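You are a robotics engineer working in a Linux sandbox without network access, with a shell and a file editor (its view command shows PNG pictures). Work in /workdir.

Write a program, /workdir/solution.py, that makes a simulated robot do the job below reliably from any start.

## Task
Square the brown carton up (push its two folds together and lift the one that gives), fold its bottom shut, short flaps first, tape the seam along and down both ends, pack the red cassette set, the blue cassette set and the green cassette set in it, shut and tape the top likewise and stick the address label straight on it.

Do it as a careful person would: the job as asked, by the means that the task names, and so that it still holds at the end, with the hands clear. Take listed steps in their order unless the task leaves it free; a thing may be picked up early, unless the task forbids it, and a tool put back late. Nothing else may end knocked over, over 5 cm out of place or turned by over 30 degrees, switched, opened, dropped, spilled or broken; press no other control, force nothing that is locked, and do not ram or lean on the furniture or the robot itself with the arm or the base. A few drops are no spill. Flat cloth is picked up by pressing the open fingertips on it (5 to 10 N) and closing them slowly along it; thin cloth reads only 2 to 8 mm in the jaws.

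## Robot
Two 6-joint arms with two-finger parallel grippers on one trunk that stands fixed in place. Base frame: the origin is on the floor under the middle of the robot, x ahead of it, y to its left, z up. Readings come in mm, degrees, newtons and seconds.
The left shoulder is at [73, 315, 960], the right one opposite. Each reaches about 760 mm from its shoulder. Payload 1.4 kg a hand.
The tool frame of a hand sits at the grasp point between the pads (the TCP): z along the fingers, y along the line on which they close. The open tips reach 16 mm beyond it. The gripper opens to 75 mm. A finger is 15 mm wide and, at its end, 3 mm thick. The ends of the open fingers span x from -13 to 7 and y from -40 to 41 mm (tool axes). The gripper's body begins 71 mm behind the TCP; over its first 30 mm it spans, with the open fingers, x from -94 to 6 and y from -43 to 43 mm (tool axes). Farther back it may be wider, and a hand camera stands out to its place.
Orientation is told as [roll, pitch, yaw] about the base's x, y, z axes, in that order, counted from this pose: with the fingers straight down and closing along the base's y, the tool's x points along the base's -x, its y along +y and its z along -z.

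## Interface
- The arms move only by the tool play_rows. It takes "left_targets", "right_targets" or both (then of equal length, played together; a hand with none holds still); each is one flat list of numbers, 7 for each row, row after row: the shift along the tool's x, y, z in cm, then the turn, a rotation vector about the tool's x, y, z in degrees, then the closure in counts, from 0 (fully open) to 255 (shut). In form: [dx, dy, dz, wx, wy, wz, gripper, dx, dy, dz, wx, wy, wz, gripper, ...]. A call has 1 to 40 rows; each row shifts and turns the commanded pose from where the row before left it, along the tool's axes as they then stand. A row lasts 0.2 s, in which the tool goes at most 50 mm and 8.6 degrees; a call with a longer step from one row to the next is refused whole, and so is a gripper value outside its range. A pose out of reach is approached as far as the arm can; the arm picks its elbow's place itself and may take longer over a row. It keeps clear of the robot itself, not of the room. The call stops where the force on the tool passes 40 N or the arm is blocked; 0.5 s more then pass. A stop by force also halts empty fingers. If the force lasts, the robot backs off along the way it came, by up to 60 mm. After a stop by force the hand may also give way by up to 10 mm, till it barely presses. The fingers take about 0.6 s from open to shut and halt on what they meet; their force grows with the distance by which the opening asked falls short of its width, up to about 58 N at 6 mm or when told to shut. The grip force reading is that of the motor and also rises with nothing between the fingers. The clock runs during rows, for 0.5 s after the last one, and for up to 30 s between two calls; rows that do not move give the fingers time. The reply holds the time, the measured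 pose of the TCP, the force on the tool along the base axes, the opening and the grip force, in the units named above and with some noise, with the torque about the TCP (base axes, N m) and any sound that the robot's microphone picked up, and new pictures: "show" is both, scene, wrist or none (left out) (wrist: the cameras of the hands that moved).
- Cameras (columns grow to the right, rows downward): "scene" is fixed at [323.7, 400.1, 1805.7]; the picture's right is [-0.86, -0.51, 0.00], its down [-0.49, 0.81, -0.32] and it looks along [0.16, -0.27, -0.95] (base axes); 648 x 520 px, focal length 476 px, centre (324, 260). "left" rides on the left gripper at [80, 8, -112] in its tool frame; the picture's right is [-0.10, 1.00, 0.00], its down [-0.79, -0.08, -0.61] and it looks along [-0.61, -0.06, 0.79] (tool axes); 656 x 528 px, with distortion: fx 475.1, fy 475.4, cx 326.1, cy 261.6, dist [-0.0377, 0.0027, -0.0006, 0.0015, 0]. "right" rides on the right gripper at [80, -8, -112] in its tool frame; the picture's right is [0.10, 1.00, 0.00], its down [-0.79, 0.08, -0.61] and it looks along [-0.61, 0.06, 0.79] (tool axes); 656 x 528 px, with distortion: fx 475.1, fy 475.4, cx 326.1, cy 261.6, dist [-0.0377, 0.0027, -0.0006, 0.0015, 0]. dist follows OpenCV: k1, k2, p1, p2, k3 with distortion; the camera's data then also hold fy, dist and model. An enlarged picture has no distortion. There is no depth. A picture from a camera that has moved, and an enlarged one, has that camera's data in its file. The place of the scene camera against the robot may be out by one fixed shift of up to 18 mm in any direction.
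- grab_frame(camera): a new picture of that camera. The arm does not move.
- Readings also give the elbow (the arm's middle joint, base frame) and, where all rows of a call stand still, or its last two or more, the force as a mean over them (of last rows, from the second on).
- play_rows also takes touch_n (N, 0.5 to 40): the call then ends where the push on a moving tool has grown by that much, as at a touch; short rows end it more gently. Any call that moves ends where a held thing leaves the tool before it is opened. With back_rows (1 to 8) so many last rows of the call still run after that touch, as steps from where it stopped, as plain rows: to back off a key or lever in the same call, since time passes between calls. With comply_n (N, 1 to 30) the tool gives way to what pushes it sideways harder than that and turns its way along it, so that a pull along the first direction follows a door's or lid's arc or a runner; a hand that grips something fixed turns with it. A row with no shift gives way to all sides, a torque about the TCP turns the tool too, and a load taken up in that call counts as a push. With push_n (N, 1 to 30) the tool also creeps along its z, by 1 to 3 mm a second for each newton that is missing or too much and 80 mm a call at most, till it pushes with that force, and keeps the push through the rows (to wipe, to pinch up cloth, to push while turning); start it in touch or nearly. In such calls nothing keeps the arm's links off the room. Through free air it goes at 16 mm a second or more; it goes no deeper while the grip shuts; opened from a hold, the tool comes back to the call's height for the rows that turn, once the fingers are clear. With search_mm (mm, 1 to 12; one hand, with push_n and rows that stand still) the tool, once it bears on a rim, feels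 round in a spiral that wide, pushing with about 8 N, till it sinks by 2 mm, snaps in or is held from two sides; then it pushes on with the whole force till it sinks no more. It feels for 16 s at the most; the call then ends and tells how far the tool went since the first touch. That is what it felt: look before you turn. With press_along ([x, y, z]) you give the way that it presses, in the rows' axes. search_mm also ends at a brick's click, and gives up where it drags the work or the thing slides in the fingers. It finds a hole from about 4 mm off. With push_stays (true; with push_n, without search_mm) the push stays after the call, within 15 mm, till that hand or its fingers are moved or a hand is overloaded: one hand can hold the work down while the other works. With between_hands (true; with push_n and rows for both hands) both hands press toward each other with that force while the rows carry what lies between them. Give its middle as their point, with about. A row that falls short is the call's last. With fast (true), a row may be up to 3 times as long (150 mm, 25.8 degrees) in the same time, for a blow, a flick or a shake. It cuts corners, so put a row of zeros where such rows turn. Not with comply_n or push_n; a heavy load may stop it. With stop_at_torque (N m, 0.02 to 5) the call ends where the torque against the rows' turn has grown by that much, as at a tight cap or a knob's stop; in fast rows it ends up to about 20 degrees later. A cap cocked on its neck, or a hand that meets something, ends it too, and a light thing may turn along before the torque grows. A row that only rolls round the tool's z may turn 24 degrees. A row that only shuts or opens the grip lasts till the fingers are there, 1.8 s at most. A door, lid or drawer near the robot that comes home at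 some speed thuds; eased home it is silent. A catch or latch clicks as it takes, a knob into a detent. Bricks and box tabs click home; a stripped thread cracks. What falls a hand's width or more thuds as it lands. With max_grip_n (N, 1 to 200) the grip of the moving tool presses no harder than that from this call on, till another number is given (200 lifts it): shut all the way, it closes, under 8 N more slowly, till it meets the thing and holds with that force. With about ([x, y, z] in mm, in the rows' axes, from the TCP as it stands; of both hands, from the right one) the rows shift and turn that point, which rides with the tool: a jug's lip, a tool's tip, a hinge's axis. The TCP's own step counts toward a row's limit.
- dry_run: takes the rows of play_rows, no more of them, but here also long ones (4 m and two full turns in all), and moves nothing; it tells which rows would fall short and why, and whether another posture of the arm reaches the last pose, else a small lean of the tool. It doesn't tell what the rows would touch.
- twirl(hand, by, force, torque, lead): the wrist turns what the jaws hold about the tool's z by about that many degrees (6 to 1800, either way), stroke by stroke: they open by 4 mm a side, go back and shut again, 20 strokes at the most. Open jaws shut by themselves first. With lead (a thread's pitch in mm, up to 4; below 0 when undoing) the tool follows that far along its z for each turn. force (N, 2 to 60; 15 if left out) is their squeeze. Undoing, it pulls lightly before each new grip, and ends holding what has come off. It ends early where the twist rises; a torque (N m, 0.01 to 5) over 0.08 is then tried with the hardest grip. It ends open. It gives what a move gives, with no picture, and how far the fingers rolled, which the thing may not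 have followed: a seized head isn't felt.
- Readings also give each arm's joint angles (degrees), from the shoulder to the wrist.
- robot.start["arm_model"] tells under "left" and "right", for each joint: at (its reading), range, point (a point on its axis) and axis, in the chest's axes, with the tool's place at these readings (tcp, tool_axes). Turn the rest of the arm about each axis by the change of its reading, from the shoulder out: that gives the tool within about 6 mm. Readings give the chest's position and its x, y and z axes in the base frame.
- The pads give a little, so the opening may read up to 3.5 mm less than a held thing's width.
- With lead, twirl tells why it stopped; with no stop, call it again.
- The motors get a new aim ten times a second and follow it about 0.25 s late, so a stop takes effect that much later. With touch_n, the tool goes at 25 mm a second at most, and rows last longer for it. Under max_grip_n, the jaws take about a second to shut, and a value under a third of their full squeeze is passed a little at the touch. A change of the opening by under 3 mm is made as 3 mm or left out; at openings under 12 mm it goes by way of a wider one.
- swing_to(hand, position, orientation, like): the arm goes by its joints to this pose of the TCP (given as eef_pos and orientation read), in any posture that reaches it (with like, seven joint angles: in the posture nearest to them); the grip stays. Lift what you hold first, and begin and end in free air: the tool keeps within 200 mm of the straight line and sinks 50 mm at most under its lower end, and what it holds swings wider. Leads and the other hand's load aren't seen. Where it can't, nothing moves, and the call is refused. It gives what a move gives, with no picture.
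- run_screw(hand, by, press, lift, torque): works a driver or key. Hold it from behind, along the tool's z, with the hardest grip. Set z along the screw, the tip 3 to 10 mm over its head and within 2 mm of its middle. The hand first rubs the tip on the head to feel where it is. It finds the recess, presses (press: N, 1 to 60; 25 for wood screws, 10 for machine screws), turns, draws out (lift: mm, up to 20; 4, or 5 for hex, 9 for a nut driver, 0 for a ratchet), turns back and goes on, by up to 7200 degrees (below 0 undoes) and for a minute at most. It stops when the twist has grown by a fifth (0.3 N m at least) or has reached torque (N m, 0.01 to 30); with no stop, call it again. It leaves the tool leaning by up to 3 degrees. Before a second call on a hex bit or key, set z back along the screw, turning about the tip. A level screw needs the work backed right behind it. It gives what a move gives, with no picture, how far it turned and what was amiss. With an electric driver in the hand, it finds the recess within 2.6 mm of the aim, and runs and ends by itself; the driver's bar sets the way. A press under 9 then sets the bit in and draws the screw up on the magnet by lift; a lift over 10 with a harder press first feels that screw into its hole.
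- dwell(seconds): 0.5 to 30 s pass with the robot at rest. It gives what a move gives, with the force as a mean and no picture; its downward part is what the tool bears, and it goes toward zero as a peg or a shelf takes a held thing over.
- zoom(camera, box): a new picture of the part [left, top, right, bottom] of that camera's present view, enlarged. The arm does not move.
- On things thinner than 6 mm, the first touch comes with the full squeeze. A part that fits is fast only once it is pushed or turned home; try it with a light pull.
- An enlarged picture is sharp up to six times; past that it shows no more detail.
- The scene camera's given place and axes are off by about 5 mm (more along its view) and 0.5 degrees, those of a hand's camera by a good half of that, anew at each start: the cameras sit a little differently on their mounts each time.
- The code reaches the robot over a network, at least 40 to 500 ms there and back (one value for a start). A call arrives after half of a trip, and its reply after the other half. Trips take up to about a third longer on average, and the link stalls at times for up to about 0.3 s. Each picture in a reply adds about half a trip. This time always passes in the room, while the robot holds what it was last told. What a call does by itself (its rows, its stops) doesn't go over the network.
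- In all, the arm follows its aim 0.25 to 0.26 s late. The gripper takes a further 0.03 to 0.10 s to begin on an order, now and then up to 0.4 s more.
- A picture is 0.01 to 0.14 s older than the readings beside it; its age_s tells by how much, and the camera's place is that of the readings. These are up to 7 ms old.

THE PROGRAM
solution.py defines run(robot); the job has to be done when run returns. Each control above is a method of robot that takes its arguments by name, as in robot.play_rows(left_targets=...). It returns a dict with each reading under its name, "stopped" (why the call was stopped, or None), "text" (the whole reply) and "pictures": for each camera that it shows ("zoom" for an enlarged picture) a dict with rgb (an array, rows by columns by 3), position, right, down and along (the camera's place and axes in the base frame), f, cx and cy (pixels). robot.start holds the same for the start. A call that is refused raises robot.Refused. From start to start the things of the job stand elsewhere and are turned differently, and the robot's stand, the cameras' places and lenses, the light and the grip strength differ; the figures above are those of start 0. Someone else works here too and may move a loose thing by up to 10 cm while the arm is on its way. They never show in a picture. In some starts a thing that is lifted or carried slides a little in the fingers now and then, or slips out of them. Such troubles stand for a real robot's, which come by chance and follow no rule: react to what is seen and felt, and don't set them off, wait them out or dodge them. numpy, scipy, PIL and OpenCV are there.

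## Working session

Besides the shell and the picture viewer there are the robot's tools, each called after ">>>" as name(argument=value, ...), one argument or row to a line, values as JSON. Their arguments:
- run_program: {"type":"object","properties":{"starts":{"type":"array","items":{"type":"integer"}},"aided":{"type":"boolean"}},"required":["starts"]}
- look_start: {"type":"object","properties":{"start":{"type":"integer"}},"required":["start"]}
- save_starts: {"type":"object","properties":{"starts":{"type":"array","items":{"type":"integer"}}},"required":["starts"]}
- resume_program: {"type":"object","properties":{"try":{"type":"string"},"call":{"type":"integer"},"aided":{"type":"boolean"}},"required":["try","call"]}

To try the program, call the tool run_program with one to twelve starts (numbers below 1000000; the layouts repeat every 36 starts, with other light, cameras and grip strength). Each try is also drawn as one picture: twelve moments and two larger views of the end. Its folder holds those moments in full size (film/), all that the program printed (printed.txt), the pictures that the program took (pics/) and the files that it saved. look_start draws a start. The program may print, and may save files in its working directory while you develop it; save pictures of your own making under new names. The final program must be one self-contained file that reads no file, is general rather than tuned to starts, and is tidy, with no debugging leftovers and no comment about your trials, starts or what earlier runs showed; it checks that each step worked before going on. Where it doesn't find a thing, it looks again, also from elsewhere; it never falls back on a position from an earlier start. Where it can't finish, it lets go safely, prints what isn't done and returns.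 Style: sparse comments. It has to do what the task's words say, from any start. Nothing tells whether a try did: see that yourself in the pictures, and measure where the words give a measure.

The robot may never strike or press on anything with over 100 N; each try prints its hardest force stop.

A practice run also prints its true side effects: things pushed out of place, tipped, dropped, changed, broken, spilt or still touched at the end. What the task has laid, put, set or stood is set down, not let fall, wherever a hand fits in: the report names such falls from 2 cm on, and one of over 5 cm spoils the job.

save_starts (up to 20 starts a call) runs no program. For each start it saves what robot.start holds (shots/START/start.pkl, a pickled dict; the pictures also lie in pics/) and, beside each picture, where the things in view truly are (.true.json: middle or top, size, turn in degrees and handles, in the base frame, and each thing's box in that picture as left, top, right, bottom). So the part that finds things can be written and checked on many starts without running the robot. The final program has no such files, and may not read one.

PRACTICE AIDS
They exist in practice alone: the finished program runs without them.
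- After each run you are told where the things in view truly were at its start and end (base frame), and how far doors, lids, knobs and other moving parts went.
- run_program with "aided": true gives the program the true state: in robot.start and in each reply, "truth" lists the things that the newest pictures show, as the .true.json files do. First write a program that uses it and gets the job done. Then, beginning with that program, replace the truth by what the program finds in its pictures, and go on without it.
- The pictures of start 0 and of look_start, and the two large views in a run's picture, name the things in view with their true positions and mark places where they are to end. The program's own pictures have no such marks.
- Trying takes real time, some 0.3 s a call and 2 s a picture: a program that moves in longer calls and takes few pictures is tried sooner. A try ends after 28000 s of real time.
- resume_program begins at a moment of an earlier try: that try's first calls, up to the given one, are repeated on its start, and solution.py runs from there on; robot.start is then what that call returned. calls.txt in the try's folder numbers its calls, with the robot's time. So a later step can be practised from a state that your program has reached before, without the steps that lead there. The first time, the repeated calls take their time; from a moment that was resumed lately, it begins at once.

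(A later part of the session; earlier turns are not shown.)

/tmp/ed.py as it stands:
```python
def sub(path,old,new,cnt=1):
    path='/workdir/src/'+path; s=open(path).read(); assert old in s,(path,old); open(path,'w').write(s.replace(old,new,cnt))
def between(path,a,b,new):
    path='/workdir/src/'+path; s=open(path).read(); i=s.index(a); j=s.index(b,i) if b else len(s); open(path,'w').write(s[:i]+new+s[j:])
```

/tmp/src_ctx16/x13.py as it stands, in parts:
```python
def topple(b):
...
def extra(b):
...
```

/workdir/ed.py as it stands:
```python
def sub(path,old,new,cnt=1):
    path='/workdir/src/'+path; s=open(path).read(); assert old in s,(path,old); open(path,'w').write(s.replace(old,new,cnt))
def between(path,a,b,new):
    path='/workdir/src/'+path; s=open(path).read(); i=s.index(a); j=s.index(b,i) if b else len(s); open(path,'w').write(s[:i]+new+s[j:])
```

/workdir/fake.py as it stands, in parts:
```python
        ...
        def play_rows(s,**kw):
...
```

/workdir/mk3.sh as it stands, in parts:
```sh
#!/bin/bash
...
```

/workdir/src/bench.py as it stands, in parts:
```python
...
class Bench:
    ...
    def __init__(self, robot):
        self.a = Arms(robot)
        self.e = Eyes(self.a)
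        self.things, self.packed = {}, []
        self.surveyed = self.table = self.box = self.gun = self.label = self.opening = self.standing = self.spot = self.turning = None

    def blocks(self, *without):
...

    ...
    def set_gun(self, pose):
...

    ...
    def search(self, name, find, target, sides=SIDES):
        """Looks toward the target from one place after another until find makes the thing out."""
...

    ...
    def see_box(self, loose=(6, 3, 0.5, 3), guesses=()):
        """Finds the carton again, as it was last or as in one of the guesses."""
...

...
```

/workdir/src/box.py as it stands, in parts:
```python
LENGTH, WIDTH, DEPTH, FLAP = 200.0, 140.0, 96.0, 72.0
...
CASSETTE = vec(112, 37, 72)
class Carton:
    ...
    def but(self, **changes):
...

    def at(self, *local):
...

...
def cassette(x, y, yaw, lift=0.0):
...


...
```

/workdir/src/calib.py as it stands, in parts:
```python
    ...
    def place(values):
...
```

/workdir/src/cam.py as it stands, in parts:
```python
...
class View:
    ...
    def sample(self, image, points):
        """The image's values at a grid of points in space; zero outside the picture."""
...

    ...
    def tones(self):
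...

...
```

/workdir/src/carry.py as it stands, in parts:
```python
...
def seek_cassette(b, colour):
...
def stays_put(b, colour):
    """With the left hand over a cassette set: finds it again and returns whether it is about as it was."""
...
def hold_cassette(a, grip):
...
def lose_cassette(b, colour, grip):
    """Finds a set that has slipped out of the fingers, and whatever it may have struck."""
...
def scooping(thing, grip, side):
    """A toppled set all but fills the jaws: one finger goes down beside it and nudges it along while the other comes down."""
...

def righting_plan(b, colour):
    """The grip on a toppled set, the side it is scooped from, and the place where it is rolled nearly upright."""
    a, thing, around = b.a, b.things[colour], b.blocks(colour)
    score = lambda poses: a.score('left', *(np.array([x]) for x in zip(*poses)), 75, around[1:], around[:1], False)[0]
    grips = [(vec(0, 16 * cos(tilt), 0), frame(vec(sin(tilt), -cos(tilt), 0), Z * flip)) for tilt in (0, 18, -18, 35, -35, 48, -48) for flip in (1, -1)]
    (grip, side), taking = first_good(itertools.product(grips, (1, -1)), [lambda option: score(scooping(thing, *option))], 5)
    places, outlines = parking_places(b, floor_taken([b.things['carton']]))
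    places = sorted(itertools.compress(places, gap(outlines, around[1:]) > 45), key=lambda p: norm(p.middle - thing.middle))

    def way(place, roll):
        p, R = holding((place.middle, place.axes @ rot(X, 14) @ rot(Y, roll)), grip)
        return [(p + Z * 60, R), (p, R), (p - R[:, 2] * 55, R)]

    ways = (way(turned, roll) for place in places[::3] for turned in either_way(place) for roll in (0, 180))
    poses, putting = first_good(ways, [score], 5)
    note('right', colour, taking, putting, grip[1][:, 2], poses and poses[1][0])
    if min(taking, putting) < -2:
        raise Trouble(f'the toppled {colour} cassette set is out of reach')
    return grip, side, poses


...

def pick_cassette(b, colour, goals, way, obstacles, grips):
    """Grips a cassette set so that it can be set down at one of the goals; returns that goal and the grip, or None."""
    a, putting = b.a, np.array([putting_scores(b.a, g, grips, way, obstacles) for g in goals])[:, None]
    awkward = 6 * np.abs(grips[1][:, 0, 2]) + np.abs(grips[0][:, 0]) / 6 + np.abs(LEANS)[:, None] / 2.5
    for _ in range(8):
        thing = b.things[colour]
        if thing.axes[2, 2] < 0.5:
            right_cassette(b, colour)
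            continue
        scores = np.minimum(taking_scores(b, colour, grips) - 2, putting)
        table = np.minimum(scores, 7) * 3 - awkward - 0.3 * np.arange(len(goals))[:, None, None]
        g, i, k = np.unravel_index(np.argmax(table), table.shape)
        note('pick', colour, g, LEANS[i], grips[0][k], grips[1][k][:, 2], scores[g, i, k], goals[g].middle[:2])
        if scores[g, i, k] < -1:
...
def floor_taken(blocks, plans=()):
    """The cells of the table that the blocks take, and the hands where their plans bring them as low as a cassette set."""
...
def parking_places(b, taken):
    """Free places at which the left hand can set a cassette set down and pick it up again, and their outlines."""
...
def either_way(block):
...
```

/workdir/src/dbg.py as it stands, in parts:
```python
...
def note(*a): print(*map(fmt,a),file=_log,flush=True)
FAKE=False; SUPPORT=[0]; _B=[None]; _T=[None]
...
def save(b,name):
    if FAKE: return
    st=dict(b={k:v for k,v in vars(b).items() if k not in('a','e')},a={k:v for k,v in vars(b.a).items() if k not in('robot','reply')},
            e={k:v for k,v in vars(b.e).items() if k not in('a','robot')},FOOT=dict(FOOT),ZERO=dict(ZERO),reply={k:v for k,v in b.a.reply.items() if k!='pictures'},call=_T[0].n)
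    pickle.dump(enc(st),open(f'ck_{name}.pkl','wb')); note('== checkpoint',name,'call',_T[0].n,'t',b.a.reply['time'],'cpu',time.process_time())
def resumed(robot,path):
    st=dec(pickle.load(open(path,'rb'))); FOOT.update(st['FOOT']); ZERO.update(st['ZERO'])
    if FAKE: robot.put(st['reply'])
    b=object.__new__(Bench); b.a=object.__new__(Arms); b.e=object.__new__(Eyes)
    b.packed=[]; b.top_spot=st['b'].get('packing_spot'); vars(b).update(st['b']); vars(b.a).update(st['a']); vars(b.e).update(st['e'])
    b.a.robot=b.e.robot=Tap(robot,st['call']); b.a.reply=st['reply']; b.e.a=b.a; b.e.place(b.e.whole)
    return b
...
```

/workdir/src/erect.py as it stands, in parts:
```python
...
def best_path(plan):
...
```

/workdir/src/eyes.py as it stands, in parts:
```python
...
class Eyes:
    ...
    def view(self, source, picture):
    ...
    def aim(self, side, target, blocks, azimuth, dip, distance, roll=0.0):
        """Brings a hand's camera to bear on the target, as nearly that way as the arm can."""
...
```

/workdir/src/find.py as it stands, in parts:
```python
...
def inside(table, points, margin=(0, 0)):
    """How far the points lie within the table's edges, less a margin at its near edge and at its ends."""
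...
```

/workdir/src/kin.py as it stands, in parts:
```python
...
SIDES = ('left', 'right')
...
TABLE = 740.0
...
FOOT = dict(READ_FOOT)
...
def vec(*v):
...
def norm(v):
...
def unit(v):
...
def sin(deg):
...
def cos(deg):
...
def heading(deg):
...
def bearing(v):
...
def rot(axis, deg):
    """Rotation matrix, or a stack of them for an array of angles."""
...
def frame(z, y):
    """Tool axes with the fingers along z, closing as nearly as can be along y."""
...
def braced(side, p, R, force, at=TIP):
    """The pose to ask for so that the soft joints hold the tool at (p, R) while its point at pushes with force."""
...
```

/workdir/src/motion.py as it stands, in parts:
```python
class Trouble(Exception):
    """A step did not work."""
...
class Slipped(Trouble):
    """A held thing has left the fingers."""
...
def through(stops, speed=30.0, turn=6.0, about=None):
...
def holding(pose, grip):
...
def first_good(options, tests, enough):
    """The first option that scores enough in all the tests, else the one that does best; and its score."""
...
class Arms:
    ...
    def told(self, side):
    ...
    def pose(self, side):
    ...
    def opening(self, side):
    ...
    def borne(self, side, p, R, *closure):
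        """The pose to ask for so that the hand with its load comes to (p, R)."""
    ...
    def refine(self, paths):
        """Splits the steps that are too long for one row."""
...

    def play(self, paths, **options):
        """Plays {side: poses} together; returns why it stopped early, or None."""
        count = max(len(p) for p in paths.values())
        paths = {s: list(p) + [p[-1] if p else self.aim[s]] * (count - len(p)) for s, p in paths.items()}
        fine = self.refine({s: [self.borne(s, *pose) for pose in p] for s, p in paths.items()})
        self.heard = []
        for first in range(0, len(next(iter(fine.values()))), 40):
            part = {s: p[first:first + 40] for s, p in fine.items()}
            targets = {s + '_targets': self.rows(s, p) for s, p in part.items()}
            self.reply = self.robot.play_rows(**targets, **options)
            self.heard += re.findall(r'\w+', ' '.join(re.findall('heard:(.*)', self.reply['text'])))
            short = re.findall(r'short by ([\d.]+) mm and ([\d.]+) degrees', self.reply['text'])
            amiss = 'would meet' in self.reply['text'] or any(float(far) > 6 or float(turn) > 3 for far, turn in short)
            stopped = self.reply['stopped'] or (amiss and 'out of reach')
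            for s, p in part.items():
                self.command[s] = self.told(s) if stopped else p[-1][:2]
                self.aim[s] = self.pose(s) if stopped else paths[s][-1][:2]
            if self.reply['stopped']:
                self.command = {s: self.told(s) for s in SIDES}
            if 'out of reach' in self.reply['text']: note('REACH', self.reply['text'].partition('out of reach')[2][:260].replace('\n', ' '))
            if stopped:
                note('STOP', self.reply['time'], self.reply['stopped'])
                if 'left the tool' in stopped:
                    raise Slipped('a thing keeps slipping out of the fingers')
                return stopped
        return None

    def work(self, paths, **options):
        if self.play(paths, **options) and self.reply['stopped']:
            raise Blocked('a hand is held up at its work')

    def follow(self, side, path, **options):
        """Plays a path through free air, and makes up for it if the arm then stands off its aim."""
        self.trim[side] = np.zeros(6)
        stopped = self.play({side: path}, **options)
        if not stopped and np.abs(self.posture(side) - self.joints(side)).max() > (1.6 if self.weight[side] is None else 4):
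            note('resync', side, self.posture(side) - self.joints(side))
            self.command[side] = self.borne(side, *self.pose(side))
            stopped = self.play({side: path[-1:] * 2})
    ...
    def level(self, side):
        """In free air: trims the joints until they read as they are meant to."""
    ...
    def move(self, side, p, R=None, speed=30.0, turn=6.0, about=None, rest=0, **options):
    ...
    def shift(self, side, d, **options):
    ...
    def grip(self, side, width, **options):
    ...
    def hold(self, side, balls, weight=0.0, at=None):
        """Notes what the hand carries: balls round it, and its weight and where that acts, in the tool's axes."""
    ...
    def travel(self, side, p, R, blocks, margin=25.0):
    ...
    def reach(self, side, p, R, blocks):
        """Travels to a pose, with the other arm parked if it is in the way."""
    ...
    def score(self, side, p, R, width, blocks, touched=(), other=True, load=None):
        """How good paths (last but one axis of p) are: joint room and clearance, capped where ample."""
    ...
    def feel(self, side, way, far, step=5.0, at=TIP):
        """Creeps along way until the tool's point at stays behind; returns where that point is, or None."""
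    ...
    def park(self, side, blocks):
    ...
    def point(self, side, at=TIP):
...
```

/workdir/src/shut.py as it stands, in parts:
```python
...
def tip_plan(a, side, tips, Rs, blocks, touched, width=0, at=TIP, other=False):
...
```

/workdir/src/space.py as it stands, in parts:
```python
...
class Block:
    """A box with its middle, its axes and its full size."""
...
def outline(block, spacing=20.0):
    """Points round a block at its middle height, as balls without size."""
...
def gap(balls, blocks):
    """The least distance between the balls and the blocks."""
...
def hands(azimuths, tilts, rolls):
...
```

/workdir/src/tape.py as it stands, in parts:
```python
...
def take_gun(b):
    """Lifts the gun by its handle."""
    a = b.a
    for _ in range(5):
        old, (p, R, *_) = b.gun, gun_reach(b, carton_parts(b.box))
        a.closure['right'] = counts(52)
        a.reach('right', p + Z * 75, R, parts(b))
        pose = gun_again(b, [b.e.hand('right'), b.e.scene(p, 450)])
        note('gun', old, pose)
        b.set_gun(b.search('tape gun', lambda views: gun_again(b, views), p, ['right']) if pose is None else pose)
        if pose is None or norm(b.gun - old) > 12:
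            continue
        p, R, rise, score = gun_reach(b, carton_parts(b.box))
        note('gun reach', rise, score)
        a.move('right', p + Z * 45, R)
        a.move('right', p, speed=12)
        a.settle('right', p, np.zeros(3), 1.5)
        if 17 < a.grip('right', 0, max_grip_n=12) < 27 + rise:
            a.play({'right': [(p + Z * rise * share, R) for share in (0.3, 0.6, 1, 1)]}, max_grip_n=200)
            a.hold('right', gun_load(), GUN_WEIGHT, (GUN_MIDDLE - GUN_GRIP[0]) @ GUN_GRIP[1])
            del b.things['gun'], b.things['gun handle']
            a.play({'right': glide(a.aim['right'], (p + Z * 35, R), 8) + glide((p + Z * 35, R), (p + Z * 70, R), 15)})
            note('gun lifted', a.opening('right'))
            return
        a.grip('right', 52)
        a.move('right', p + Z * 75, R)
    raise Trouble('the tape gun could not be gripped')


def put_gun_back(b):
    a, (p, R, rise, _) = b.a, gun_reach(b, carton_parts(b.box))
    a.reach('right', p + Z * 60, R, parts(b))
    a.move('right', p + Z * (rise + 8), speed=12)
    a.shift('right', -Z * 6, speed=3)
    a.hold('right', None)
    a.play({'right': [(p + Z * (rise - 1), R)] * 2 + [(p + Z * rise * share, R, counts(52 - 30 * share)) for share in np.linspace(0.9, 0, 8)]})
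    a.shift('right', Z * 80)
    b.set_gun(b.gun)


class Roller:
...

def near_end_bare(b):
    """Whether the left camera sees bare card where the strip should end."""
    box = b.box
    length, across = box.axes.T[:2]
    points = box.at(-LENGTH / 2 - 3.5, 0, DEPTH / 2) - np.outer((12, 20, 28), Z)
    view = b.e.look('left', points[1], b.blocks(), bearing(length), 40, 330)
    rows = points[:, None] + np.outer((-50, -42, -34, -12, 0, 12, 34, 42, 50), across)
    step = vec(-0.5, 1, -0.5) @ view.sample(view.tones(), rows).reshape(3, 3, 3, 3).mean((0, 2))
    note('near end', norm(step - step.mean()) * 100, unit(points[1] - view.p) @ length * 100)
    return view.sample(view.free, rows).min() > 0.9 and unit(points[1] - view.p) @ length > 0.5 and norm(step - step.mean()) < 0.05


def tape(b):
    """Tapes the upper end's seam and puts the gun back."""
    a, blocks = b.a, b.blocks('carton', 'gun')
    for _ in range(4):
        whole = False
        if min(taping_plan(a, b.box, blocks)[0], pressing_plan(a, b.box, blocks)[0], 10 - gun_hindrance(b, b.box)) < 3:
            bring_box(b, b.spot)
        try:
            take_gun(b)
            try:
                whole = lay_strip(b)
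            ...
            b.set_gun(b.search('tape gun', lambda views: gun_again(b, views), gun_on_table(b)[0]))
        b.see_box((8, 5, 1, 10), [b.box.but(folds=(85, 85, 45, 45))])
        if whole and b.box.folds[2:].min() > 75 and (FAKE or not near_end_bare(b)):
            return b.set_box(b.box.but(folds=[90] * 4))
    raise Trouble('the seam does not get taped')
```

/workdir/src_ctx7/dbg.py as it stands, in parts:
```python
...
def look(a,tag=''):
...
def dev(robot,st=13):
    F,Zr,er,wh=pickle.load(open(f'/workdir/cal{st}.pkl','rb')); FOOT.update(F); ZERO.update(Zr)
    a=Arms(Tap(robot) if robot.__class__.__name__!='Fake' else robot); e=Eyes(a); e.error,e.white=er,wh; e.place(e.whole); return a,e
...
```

View /tmp/m.png

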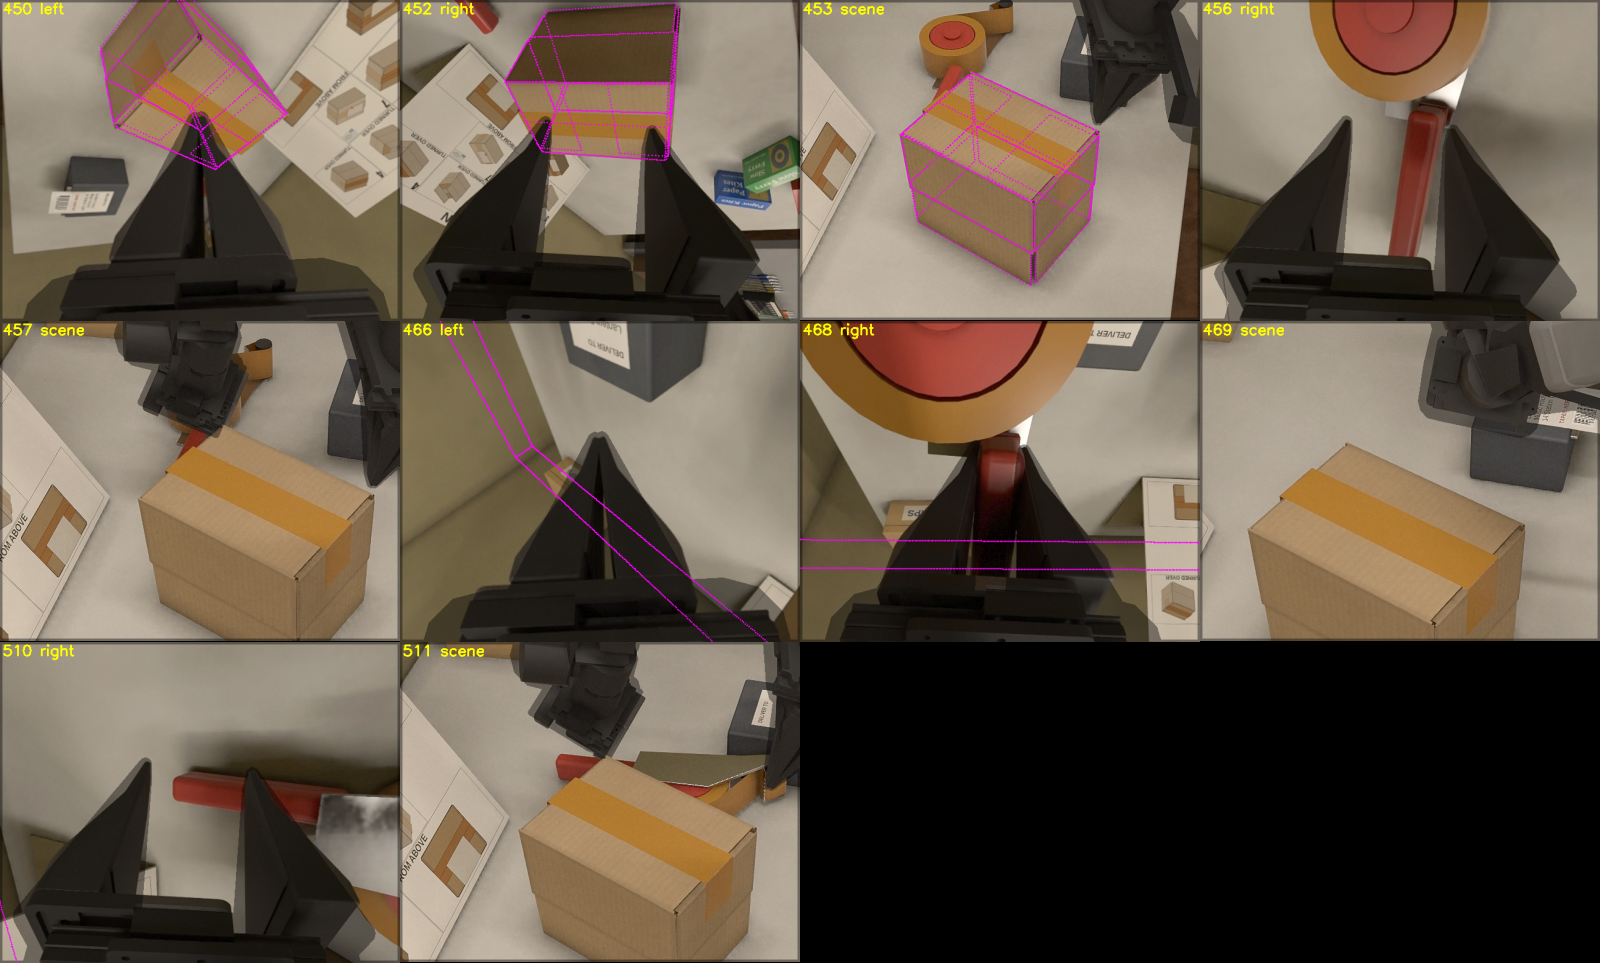

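```bash
cd /workdir && cat > /tmp/e3.py <<'E'
import sys; sys.path.insert(0,'/workdir'); from ed import *
between('motion.py',"    def play(self, paths","    def work(",'''    def play(self, paths, **options):
        """Plays {side: poses} together; returns why it stopped early, or None."""
        count = max(len(p) for p in paths.values())
        paths = {s: list(p) + [p[-1] if p else self.aim[s]] * (count - len(p)) for s, p in paths.items()}
        todo, self.heard, alarms = {s: [self.borne(s, *pose) for pose in p] for s, p in paths.items()}, [], 0
        while any(todo.values()):
            todo = self.refine(todo)
            stopped = self.send({s: p[:40] for s, p in todo.items()}, options)
            lost = re.search(r'row (\\d+) \\((\\w+) hand\\): the held thing left', stopped or '')
            if stopped:
                note('STOP', self.reply['time'], stopped)
                self.aim.update({s: self.pose(s) for s in paths})
            if lost and (alarms == 3 or not self.still_holds(lost[2])):
                raise Slipped('a thing keeps slipping out of the fingers')
            if stopped and not lost:
                return stopped
            todo, alarms = {s: p[int(lost[1]) - 1 if lost else 40:] for s, p in todo.items()}, alarms + bool(lost)
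        self.aim.update({s: p[-1][:2] for s, p in paths.items()})
        return None

    def send(self, paths, options):
        self.reply = self.robot.play_rows(**{s + '_targets': self.rows(s, p) for s, p in paths.items()}, **options)
        text, stopped = self.reply['text'], self.reply['stopped']
        self.heard += re.findall(r'\\w+', ' '.join(re.findall('heard:(.*)', text)))
        short = re.findall(r'short by ([\\d.]+) mm and ([\\d.]+) degrees', text)
        amiss = 'would meet' in text or any(float(far) > 6 or float(turn) > 3 for far, turn in short)
        if 'out of reach' in text: note('REACH', text.partition('out of reach')[2][:160].replace('\\n', ' '))
        for side in SIDES if stopped else paths:
            self.command[side] = self.told(side) if stopped or amiss else paths[side][-1][:2]
        return stopped or ('out of reach' if amiss else None)

    def still_holds(self, side):
        self.reply = self.robot.dwell(seconds=1)
        note('holds?', self.opening(side))
        return self.opening(side) > 1.5

''')
# the gun goes back to where it lay, also after a slip
sub('tape.py',"""            del b.things['gun'], b.things['gun handle']
""","""            del b.things['gun'], b.things['gun handle']
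            b.gun_home = b.gun if b.gun_home is None else b.gun_home
""")
sub('tape.py',"""def put_gun_back(b):
""","""def put_gun_back(b):
    b.gun = b.gun_home
""")
sub('tape.py',"""    a.shift('right', Z * 80)
    b.set_gun(b.gun)
""","""    a.shift('right', Z * 80)
    b.set_gun(b.gun)
    b.gun_home = None
""")
sub('bench.py',"self.gun = self.label","self.gun = self.gun_home = self.label")
sub('dbg.py',"b.packed=[];","b.packed=[]; b.gun_home=None;")
sub('dbg.py',"if k not in('a','e')}","if k not in('a','e','surveyed')}")
between('tape.py',"def near_end_bare(","def tape(b)",'''def tape_contrast(view, points, across):
    """How far the colour at the points differs from that beside the strip; nan if they are hidden."""
    rows = points[:, None] + np.outer((-52, -44, -36, -10, 0, 10, 36, 44, 52), across)
    step = vec(-0.5, 1, -0.5) @ view.sample(view.tones(), rows).reshape(-1, 3, 3, 3).mean((0, 2))
    return norm(step - step.mean()) if view.sample(view.free, rows).min() > 0.9 else np.nan


def strip_lies(b):
    """Whether no bare card is seen along the seam or where the strip should end."""
    box = b.box
    length, across = box.axes.T[:2]
    end = box.at(-LENGTH / 2 - 3.5, 0, DEPTH / 2) - np.outer((12, 20, 28), Z)
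    hand_view, scene = b.e.look('left', end[1], b.blocks(), bearing(length), 40, 330), b.e.scene(box.middle)
    tops = [box.at(along, 0, DEPTH / 2 + 1.5) + np.outer((-12, 0, 12), length) for along in (-70, 0, 70)]
    seen = [np.fmax(*(tape_contrast(view, points, across) for view in (hand_view, scene))) for points in tops]
    if unit(end[1] - hand_view.p) @ length > 0.5:
        seen.append(tape_contrast(hand_view, end, across))
    note('contrast', np.multiply(seen, 100))
    return FAKE or not np.any(np.less(seen, 0.05))


''')
between('tape.py',"        b.see_box((8, 5, 1, 10), [b.box","    raise Trouble('the seam","""        if whole:
            b.see_box((8, 5, 1, 10))
            if strip_lies(b):
                return
        b.see_box((8, 5, 1, 10), [b.box.but(folds=(85, 85, 45, 45))])
""")
# righting
sub('carry.py',"vec(0, 16 * cos(tilt), 0)","vec(0, 3 + 16 * cos(tilt), 0)")
between('carry.py',"def righting_plan(","def pick_cassette",'''def path_score(a, poses, around):
    return a.score('left', *(np.array([x]) for x in zip(*poses)), 75, around[1:], around[:1], False)[0]


def scooping_plan(b, thing, around):
    """The grip on a toppled set and the side it is scooped from; and their score."""
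    grips = [(vec(0, 3 + 16 * cos(tilt), 0), frame(vec(sin(tilt), -cos(tilt), 0), Z * flip)) for tilt in (0, 18, -18, 35, -35) for flip in (1, -1)]
    return first_good(itertools.product(grips, (1, -1)), [lambda option: path_score(b.a, scooping(thing, *option), around)], 5)


def righting_plan(b, colour, grip):
    """The poses by which the hand sets a scooped set down nearly upright and draws its finger out from under it."""
    thing, around = b.things[colour], b.blocks(colour)
    places, outlines = parking_places(b, floor_taken([b.things['carton']]))
    places = sorted(itertools.compress(places, gap(outlines, around[1:]) > 45), key=lambda p: norm(p.middle - thing.middle))

    def way(place, roll):
        p, R = holding((place.middle, place.axes @ rot(X, 17) @ rot(Y, roll)), grip)
        return [(p + Z * 60, R), (p + Z * 2, R), (p + Z * 2 - unit(R[:, 2] * (1, 1, 0)) * 55, R)]

    def room_beyond(poses):
        fallen = vec(*(poses[1][0] + 1.2 * (poses[1][0] - poses[2][0]))[:2], TABLE + 20, 0)
        return min(inside(b.table, fallen), gap(fallen[None], around[1:])) - 55

    ways = (way(turned, roll) for place in places[::3] for turned in either_way(place) for roll in (0, 180))
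    return first_good(ways, [room_beyond, lambda poses: path_score(b.a, poses, around)], 2.5)


def drag_cassette(b, colour):
    """Presses on a toppled set that cannot be scooped where it lies and slides it toward open table."""
    a, thing, around = b.a, b.things[colour], b.blocks(colour)
    rim, top, leans = outline(thing), thing.middle + Z * CASSETTE[1] / 2, hands(range(0, 360, 30), (10, 25, 40), range(-90, 91, 45))

    def merit(d):
        rims = rim + np.outer((0, 0.2, 0.4, 0.7, 1), (*d, 0))[:, None]
        room = np.minimum(gap(rims, around[1:]), inside(b.table, rims).min(-1) + 15)
        return min(room[-1], 90) - abs(norm((top + d - FOOT['left'])[:2]) - 390) / 2 - 20 * max(0, min(room[0], 12) - room.min())

    def plan(d, side):
        tips = top + np.outer((0, 0, 0.5, 1, 1), d) + np.outer((45, 0, 0, 0, 45), Z)
        scores, ps, Rs = tip_plan(a, side, tips, leans, around, [])
        return best_path((np.minimum(scores, 6) - 2 * Rs[:, 0, 2, 2], ps, Rs))

    shifts = sorted((far * heading(yaw) for far in (60, 120) for yaw in range(0, 360, 20)), key=merit, reverse=True)[:6]
    (d, side), score = first_good(itertools.product(shifts, SIDES), [lambda option: plan(*option)[0]], 4)
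    note('drag', colour, side, top, d, score)
    if score < 0:
        raise Trouble(f'the toppled {colour} cassette set is out of reach')
    _, ps, Rs = plan(d, side)
    a.closure[side] = 255
    a.reach(side, ps[0], Rs[0], b.blocks())
    a.move(side, ps[1] + Z * 15, speed=10)
    if a.feel(side, -Z, 28) is not None:
        start = a.pose(side)[0]
        a.play({side: [braced(side, start + d * t, Rs[0], -Z * 6) for t in np.linspace(0, 1, 22)]})
        b.things[colour] = Block(thing.middle + d, thing.axes, thing.size)
    a.move(side, a.pose(side)[0] + Z * 50, Rs[0], speed=10)
    a.park('right', b.blocks())
    seek_cassette(b, colour)


def right_cassette(b, colour):
    """Stands a toppled cassette set on its long edge again, or at least brings it nearer to that."""
    a, ((grip, side), taking) = b.a, scooping_plan(b, b.things[colour], b.blocks(colour))
    if taking < 0:
        return drag_cassette(b, colour)
    way, putting = righting_plan(b, colour, grip)
    note('right', colour, taking, putting, grip[1][:, 2], way and way[1][0])
    if putting < -2:
        raise Trouble(f'there is no room to stand the {colour} cassette set up')
    a.closure['left'] = 0
    a.reach('left', *scooping(b.things[colour], grip, side)[0], b.blocks())
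    a.level('left')
    if not stays_put(b, colour):
        return None
    poses = scooping(b.things[colour], grip, side)
    a.move('left', *poses[0])
    a.play({'left': through(poses[:2], 12) + through(poses[1:], 3, 2.5)})
    if not 66 < a.grip('left', 0, max_grip_n=14) < 74:
        a.grip('left', 75)
        a.move('left', *poses[0], speed=10)
        return seek_cassette(b, colour)
    hold_cassette(a, grip)
    try:
        a.shift('left', Z * 35, speed=10)
        a.travel('left', *way[0], b.blocks(colour))
        a.level('left')
        a.move('left', way[1][0] + Z * 14, speed=8)
        note('  touch', a.feel('left', -Z, 30, 3), way[1][0])
    except Slipped:
        return lose_cassette(b, colour, grip)
    a.hold('left', None)
    b.things[colour] = cassette(*a.point('left')[:2], bearing(way[1][1] @ grip[1][0]))
    a.grip('left', 75)
    a.shift('left', -Z * 3, speed=2)
    a.shift('left', way[2][0] - way[1][0], speed=4)
    a.shift('left', Z * 40)
    return seek_cassette(b, colour)


''')
sub('carry.py',"    for _ in range(8):\n        thing = b.things[colour]","    for _ in range(10):\n        thing = b.things[colour]")
E
python3 /tmp/e3.py; cat src/x13.py; cat src/turn.py; sed -n '/^def braced/,/^$/p' src/kin.py
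```

```text
def topple(b):
    a=b.a; a.park('right',b.blocks()); opts=[]
    for c in ORDER:
        t=b.things[c]
        for s in (1,-1):
            d=t.axes[:,1]*s; end=toppled(*(t.middle+d*60)[:2],bearing(t.axes[:,0]))
            tips=np.array([t.middle+Z*80-d*35,t.middle+Z*29-d*35,t.middle+Z*37+d*22])
            sc,ps,Rs=best_path(tip_plan(a,'left',tips,hands(range(-60,61,30),(10,25),(0,60,-60)),b.blocks(c),[]))
            opts.append((min(sc*4,gap(outline(end),b.blocks(c,'carton')[1:]),inside(b.table,outline(end)).min(),2*gap(outline(end),[Block(b.box.middle,b.box.body().axes,b.box.body().size+(0,80,0))])),c,ps,Rs))
    sc,c,ps,Rs=max(opts,key=lambda o:o[0]); note('topple',c,sc)
    a.closure['left']=255; a.reach('left',ps[0],Rs[0],b.blocks()); a.move('left',ps[1],speed=15); a.move('left',ps[2],speed=25); a.shift('left',Z*70)
    seek_cassette(b,c); return c
def extra(b):
    for _ in range(3):
        c=topple(b)
        if b.things[c].axes[2,2]<.5: break
    for _ in range(3):
        seek_cassette(b,c); t=b.things[c]; note('now',t.middle,t.axes[2,2],bearing(t.axes[:,0]),[(k['centre'],k['yaw'],k['tilt']) for k in thing('cassette set')])
        if t.axes[2,2]>.5: break
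        right_cassette(b,c)
PADDLES = {'left': 48, 'right': 0}


def lowest(box):
    """How far the carton's middle lies over its lowest point."""
    body = box.body()
    return np.abs(body.axes[2]) @ body.size / 2 + (box.middle - body.middle)[2] - 1


def carrying_plan(a, box, goal, pitch, blocks, lifted=True):
    """An open and a shut hand on the long walls raise the carton's near side by pitch and set it down at goal (x, y, yaw).

    The open hand turns the carton and the shut one is its pivot. To lift it the fingers stay nearly level, or their tips would slide.
    Returns the score, each hand's path, the carton's turns along it and the carton at its end."""
    across, t = box.axes[:, 1], np.r_[0, np.linspace(0, 1, 25), 1]
    on, checked = np.clip(1.3 * t - 0.15, 0, 1), np.r_[0, 1:26:3, 26]
    yaws = rot(Z, wrap(goal[2] + 90 - bearing(across)) * on)
    turns = yaws @ rot(across, pitch * on)
    middles = box.middle + np.outer(on, vec(*goal[:2], 0) - box.middle)
    middles[:, 2] = TABLE + vec(*(lowest(box.but(axes=R @ box.axes)) for R in turns))
    middles[:, 2] += np.minimum(16 if pitch else 8, 110 * np.minimum(t, 1 - t)) * lifted
    touched = middles + turns @ box.axes[:, 2] * (24 if middles[-1, 2] < TABLE + 70 else 8)
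    rim = 2 * (box.body().middle[2] - TABLE) - lowest(box)
    slabs = Block(middles[checked, None], turns[checked] @ box.axes, (LENGTH + 8, WIDTH + 8, 250 if lifted else 2 * rim + 8))
    ahead, spans, plans = np.cross(across, Z), WIDTH / 2 + np.r_[28, np.full(25, 5), 28], {}
    for side in SIDES:
        inward, pivot = across * SIGN[side], not PADDLES[side]
        leans, rises = ((45, 55, 65, 72, 77, 84), range(-90, 271, 45 if pivot else 15)) if lifted else ((25, 35, 45, 55, 65), (0, -20, 20, -40, 40))
        lean, rise, roll = np.array(list(itertools.product(leans, rises, range(0, 360, 30 if pivot else 180))), float).T
        Rs = (yaws if pivot else turns) @ (rot(across, -rise) @ rot(ahead * SIGN[side], lean) @ frame(-Z, ahead) @ rot(Z, roll))[:, None]
        if lifted:
            Rs = Rs[(Rs[..., 2, 2].min(1) > -0.23) & (Rs[:, -1, 2, 2] < 0.05)]
        ps = touched - turns @ inward * spans[:, None] - Rs @ TIP
        plans[side] = a.score(side, ps[:, checked], Rs[:, checked], PADDLES[side], blocks, [slabs], other=False), ps, Rs
    return *a.pair(plans, PADDLES.values(), 15), turns, box.but(middle=middles[-1], axes=turns[-1] @ box.axes)


def carry_box(b, plan, squeeze=8):
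    """Carries the carton between both hands as planned and finds it again."""
    a, (score, plans, turns, end), start = b.a, plan, b.box
    if score < -1:
        raise Trouble('the carton cannot be reached from both sides')
    note('carry', score, start.middle, end.middle, [Rs[0][:, 2] for _, Rs in plans.values()])
    inward = {s: turns @ start.axes[:, 1] * SIGN[s] for s in SIDES}
    a.travel_both({s: (ps[0], Rs[0]) for s, (ps, Rs) in plans.items()}, PADDLES.values(), parts(b))
    if b.box_moved():
        b.see_box((12, 6, 0.5, 2))
        return
    free = {s: list(zip(*plan)) for s, plan in plans.items()}
    held = {s: [braced(s, *pose, n * squeeze) for pose, n in zip(free[s], inward[s])] for s in SIDES}
    span = lambda: norm(a.point('left') - a.point('right'))
    a.play({s: glide(*free[s][:2], steps=3) + glide(free[s][1], held[s][1], steps=5) for s in SIDES})
    note('span', (a.point('left') - start.middle) @ start.axes, (a.point('right') - start.middle) @ start.axes)
    spy(b, 'squeezed')
    width, now = span(), 15
    if not a.play({s: path[2:16] for s, path in held.items()}) and span() > width - 5:
        note('span', width, span()); spy(b, 'half')
        a.play({s: path[16:-1] + [(path[-1][0] - Z * 3, path[-1][1]) for path in [path[:-1]] * 2] for s, path in held.items()})
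        now = -2
    note('span', width, span()); spy(b, 'carried')
    a.play({s: glide(a.aim[s], free[s][now], steps=4) + glide(free[s][now], (free[s][now][0] - inward[s][now] * 23, free[s][now][1]), steps=3)
            for s in SIDES})
    b.set_box(end)
    b.see_box((10, 5, 0.5, 3), [start.but(middle=vec(*end.middle[:2], start.middle[2]))])


def place_of(box):
    return vec(*box.middle[:2], bearing(box.axes[:, 1]) - 90)


def hop(b, place):
    """Carries the standing carton to the place, or as far toward it as the hands manage in one go."""
    carry_box(b, best_carry(b, np.linspace(place, place_of(b.box), 6)[:5], 0))


def bring_box(b, spot, enough=lambda box: False):
    """Moves the standing carton to the spot, or only till it stands well enough."""
    for _ in range(5):
        if at_spot(b.box, spot) or enough(b.box):
            return
        hop(b, place_of(spot))


def best_carry(b, goals, pitch, suits=lambda box: 9):
    """The plan to the first of the goals that the arms manage well and that suits what follows, else the best."""
    blocks = b.blocks('carton')

    def room(plan):
        yaw = place_of(plan[3])[2]
        rim = outline(Block((*plan[3].middle[:2], TABLE + 30), yaw, np.abs(rot(Z, -yaw) @ plan[3].axes) @ (LENGTH, WIDTH, DEPTH)))
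        return min(plan[0], inside(b.table, rim).min() + 35, gap(rim, blocks[1:]) - 30)

    plans = (carrying_plan(b.a, b.box, goal, pitch, blocks, lifted) for lifted in (True, False)[:1 if pitch else 2] for goal in goals)
    plan, score = first_good(plans, (room, lambda plan: suits(plan[3])), 3)
    note('best', score)
    return plan


def near(place):
    return np.add(place, sorted(itertools.product((0, -15, 15, 30), (0, -25, 25), (0, -7, 7)), key=lambda d: norm(d * vec(1, 0.7, 3))))


def upside_down(x, y, yaw):
    """The carton on its open top flaps, with the top as the end being worked on."""
    return Carton((x, y, TABLE + 119), rot(Z, yaw) * (-1, 1, -1), under=[90] * 4)


def quarter_turns(b, start, place):
    blocks = b.blocks('carton', *ORDER)
    first = carrying_plan(b.a, start, place, 90, blocks)
    return first, carrying_plan(b.a, first[3], place, 90, blocks)


def turning_place(b):
    """Where the carton is best turned over and packed."""
    places = sorted(((x, y, round(y / 9) + turn) for x in (435, 415, 455, 475) for y in range(-20, 221, 30) for turn in (3, -4, 10)),
                    key=lambda p: norm(vec(p[0] - 440, (p[1] - 30) / 2, (p[2] - p[1] / 9 - 3) * 3)))
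    packable = lambda p: packing_score(b.a, Carton((*p[:2], TABLE + 50), p[2], under=[90] * 4), b.blocks('carton', *ORDER)) + 2
    on_table = lambda p: inside(b.table, outline(Block((*p[:2], TABLE), p[2], (LENGTH, WIDTH, 0)))).min() / 2 + 5
    place, score = first_good(places, (on_table, packable, lambda p: min(plan[0] for plan in quarter_turns(b, upside_down(*p), p))), 5)
    note('turning', place, score)
    return vec(*place)


def turning_floor(b, start):
    """The cells of the table that turning the carton over takes."""
    ways = quarter_turns(b, upside_down(*place_of(start)), b.turning)
    return floor_taken([Block((*p[:2], TABLE), p[2], (270, 190, 9)) for p in np.linspace(place_of(start), b.turning, 4)], [plan[1] for plan in ways])


def turn_over(b):
    """Turns the carton onto its taped bottom in two quarter turns."""
    a, blocks = b.a, b.blocks('carton', *ORDER)
    if b.box.under.min() < 90:
        glance(b)
        clear_away(b, turning_floor(b, b.box))
        b.set_box(Carton(b.box.middle, b.box.axes * (-1, 1, -1), 180 - b.box.shear, under=[90] * 4))
    turnable = lambda box: carrying_plan(a, box, place_of(box), 90, blocks)[0]
    for _ in range(8):
        up = b.box.axes[2, 2]
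        if up > 0.5:
            return
        places = near(b.turning)[:12 if place_of(b.box)[2] > b.turning[2] - 25 else 1]
        plan = best_carry(b, places, 90, turnable if up < -0.5 else lambda end: packing_score(a, end, blocks) + 2)
        if plan[0] > 1 or norm(place_of(b.box) - b.turning) < 12:
            carry_box(b, plan)
        else:
            hop(b, b.turning)
    raise Trouble('the carton does not get turned over')
def braced(side, p, R, force, at=TIP):
    """The pose to ask for so that the soft joints hold the tool at (p, R) while its point at pushes with force."""
    q = inverse(side, p, R)[0]
    return forward(side, q + yielding(side, q, force, at))[:2]
```

```bash
cd /workdir && python3 - <<'E'
from ed import *
between('x13.py',"def extra(b):",None,'''def extra(b):
  for rnd in range(3):
    for _ in range(3):
        c=topple(b)
        if b.things[c].axes[2,2]<.5: break
    if rnd==1 and b.things[c].axes[2,2]<.5: drag_cassette(b,c)
    for _ in range(4):
        t=b.things[c]; note('now',t.middle,t.axes[2,2],bearing(t.axes[:,0]),[(k['centre'],k['yaw'],k['tilt']) for k in thing('cassette set') if norm(k['centre']-t.middle)<60])
        if t.axes[2,2]>.5: break
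        right_cassette(b,c)
''')
E
./mk3.sh 12 - && cp solution.py /tmp/copy.py && (SOL=/tmp/copy.py OMP_NUM_THREADS=1 timeout 500 python3 fake.py 13 29 30 2>&1 | tail -5 | cut -c1-200); grep -h -E '^(first|spot|stand )' /tmp/fk/{13,29,30}.txt | cut -c1-100; ./mk3.sh 1 - - x13
```

```text
29 TypeError("'NoneType' object is not iterable") 0s cpu 0s sim 0 !!
13 TypeError("'NoneType' object is not iterable") 0s cpu 0s sim 0 !!
30 TypeError("'NoneType' object is not iterable") 0s cpu 0s sim 0 !!
```

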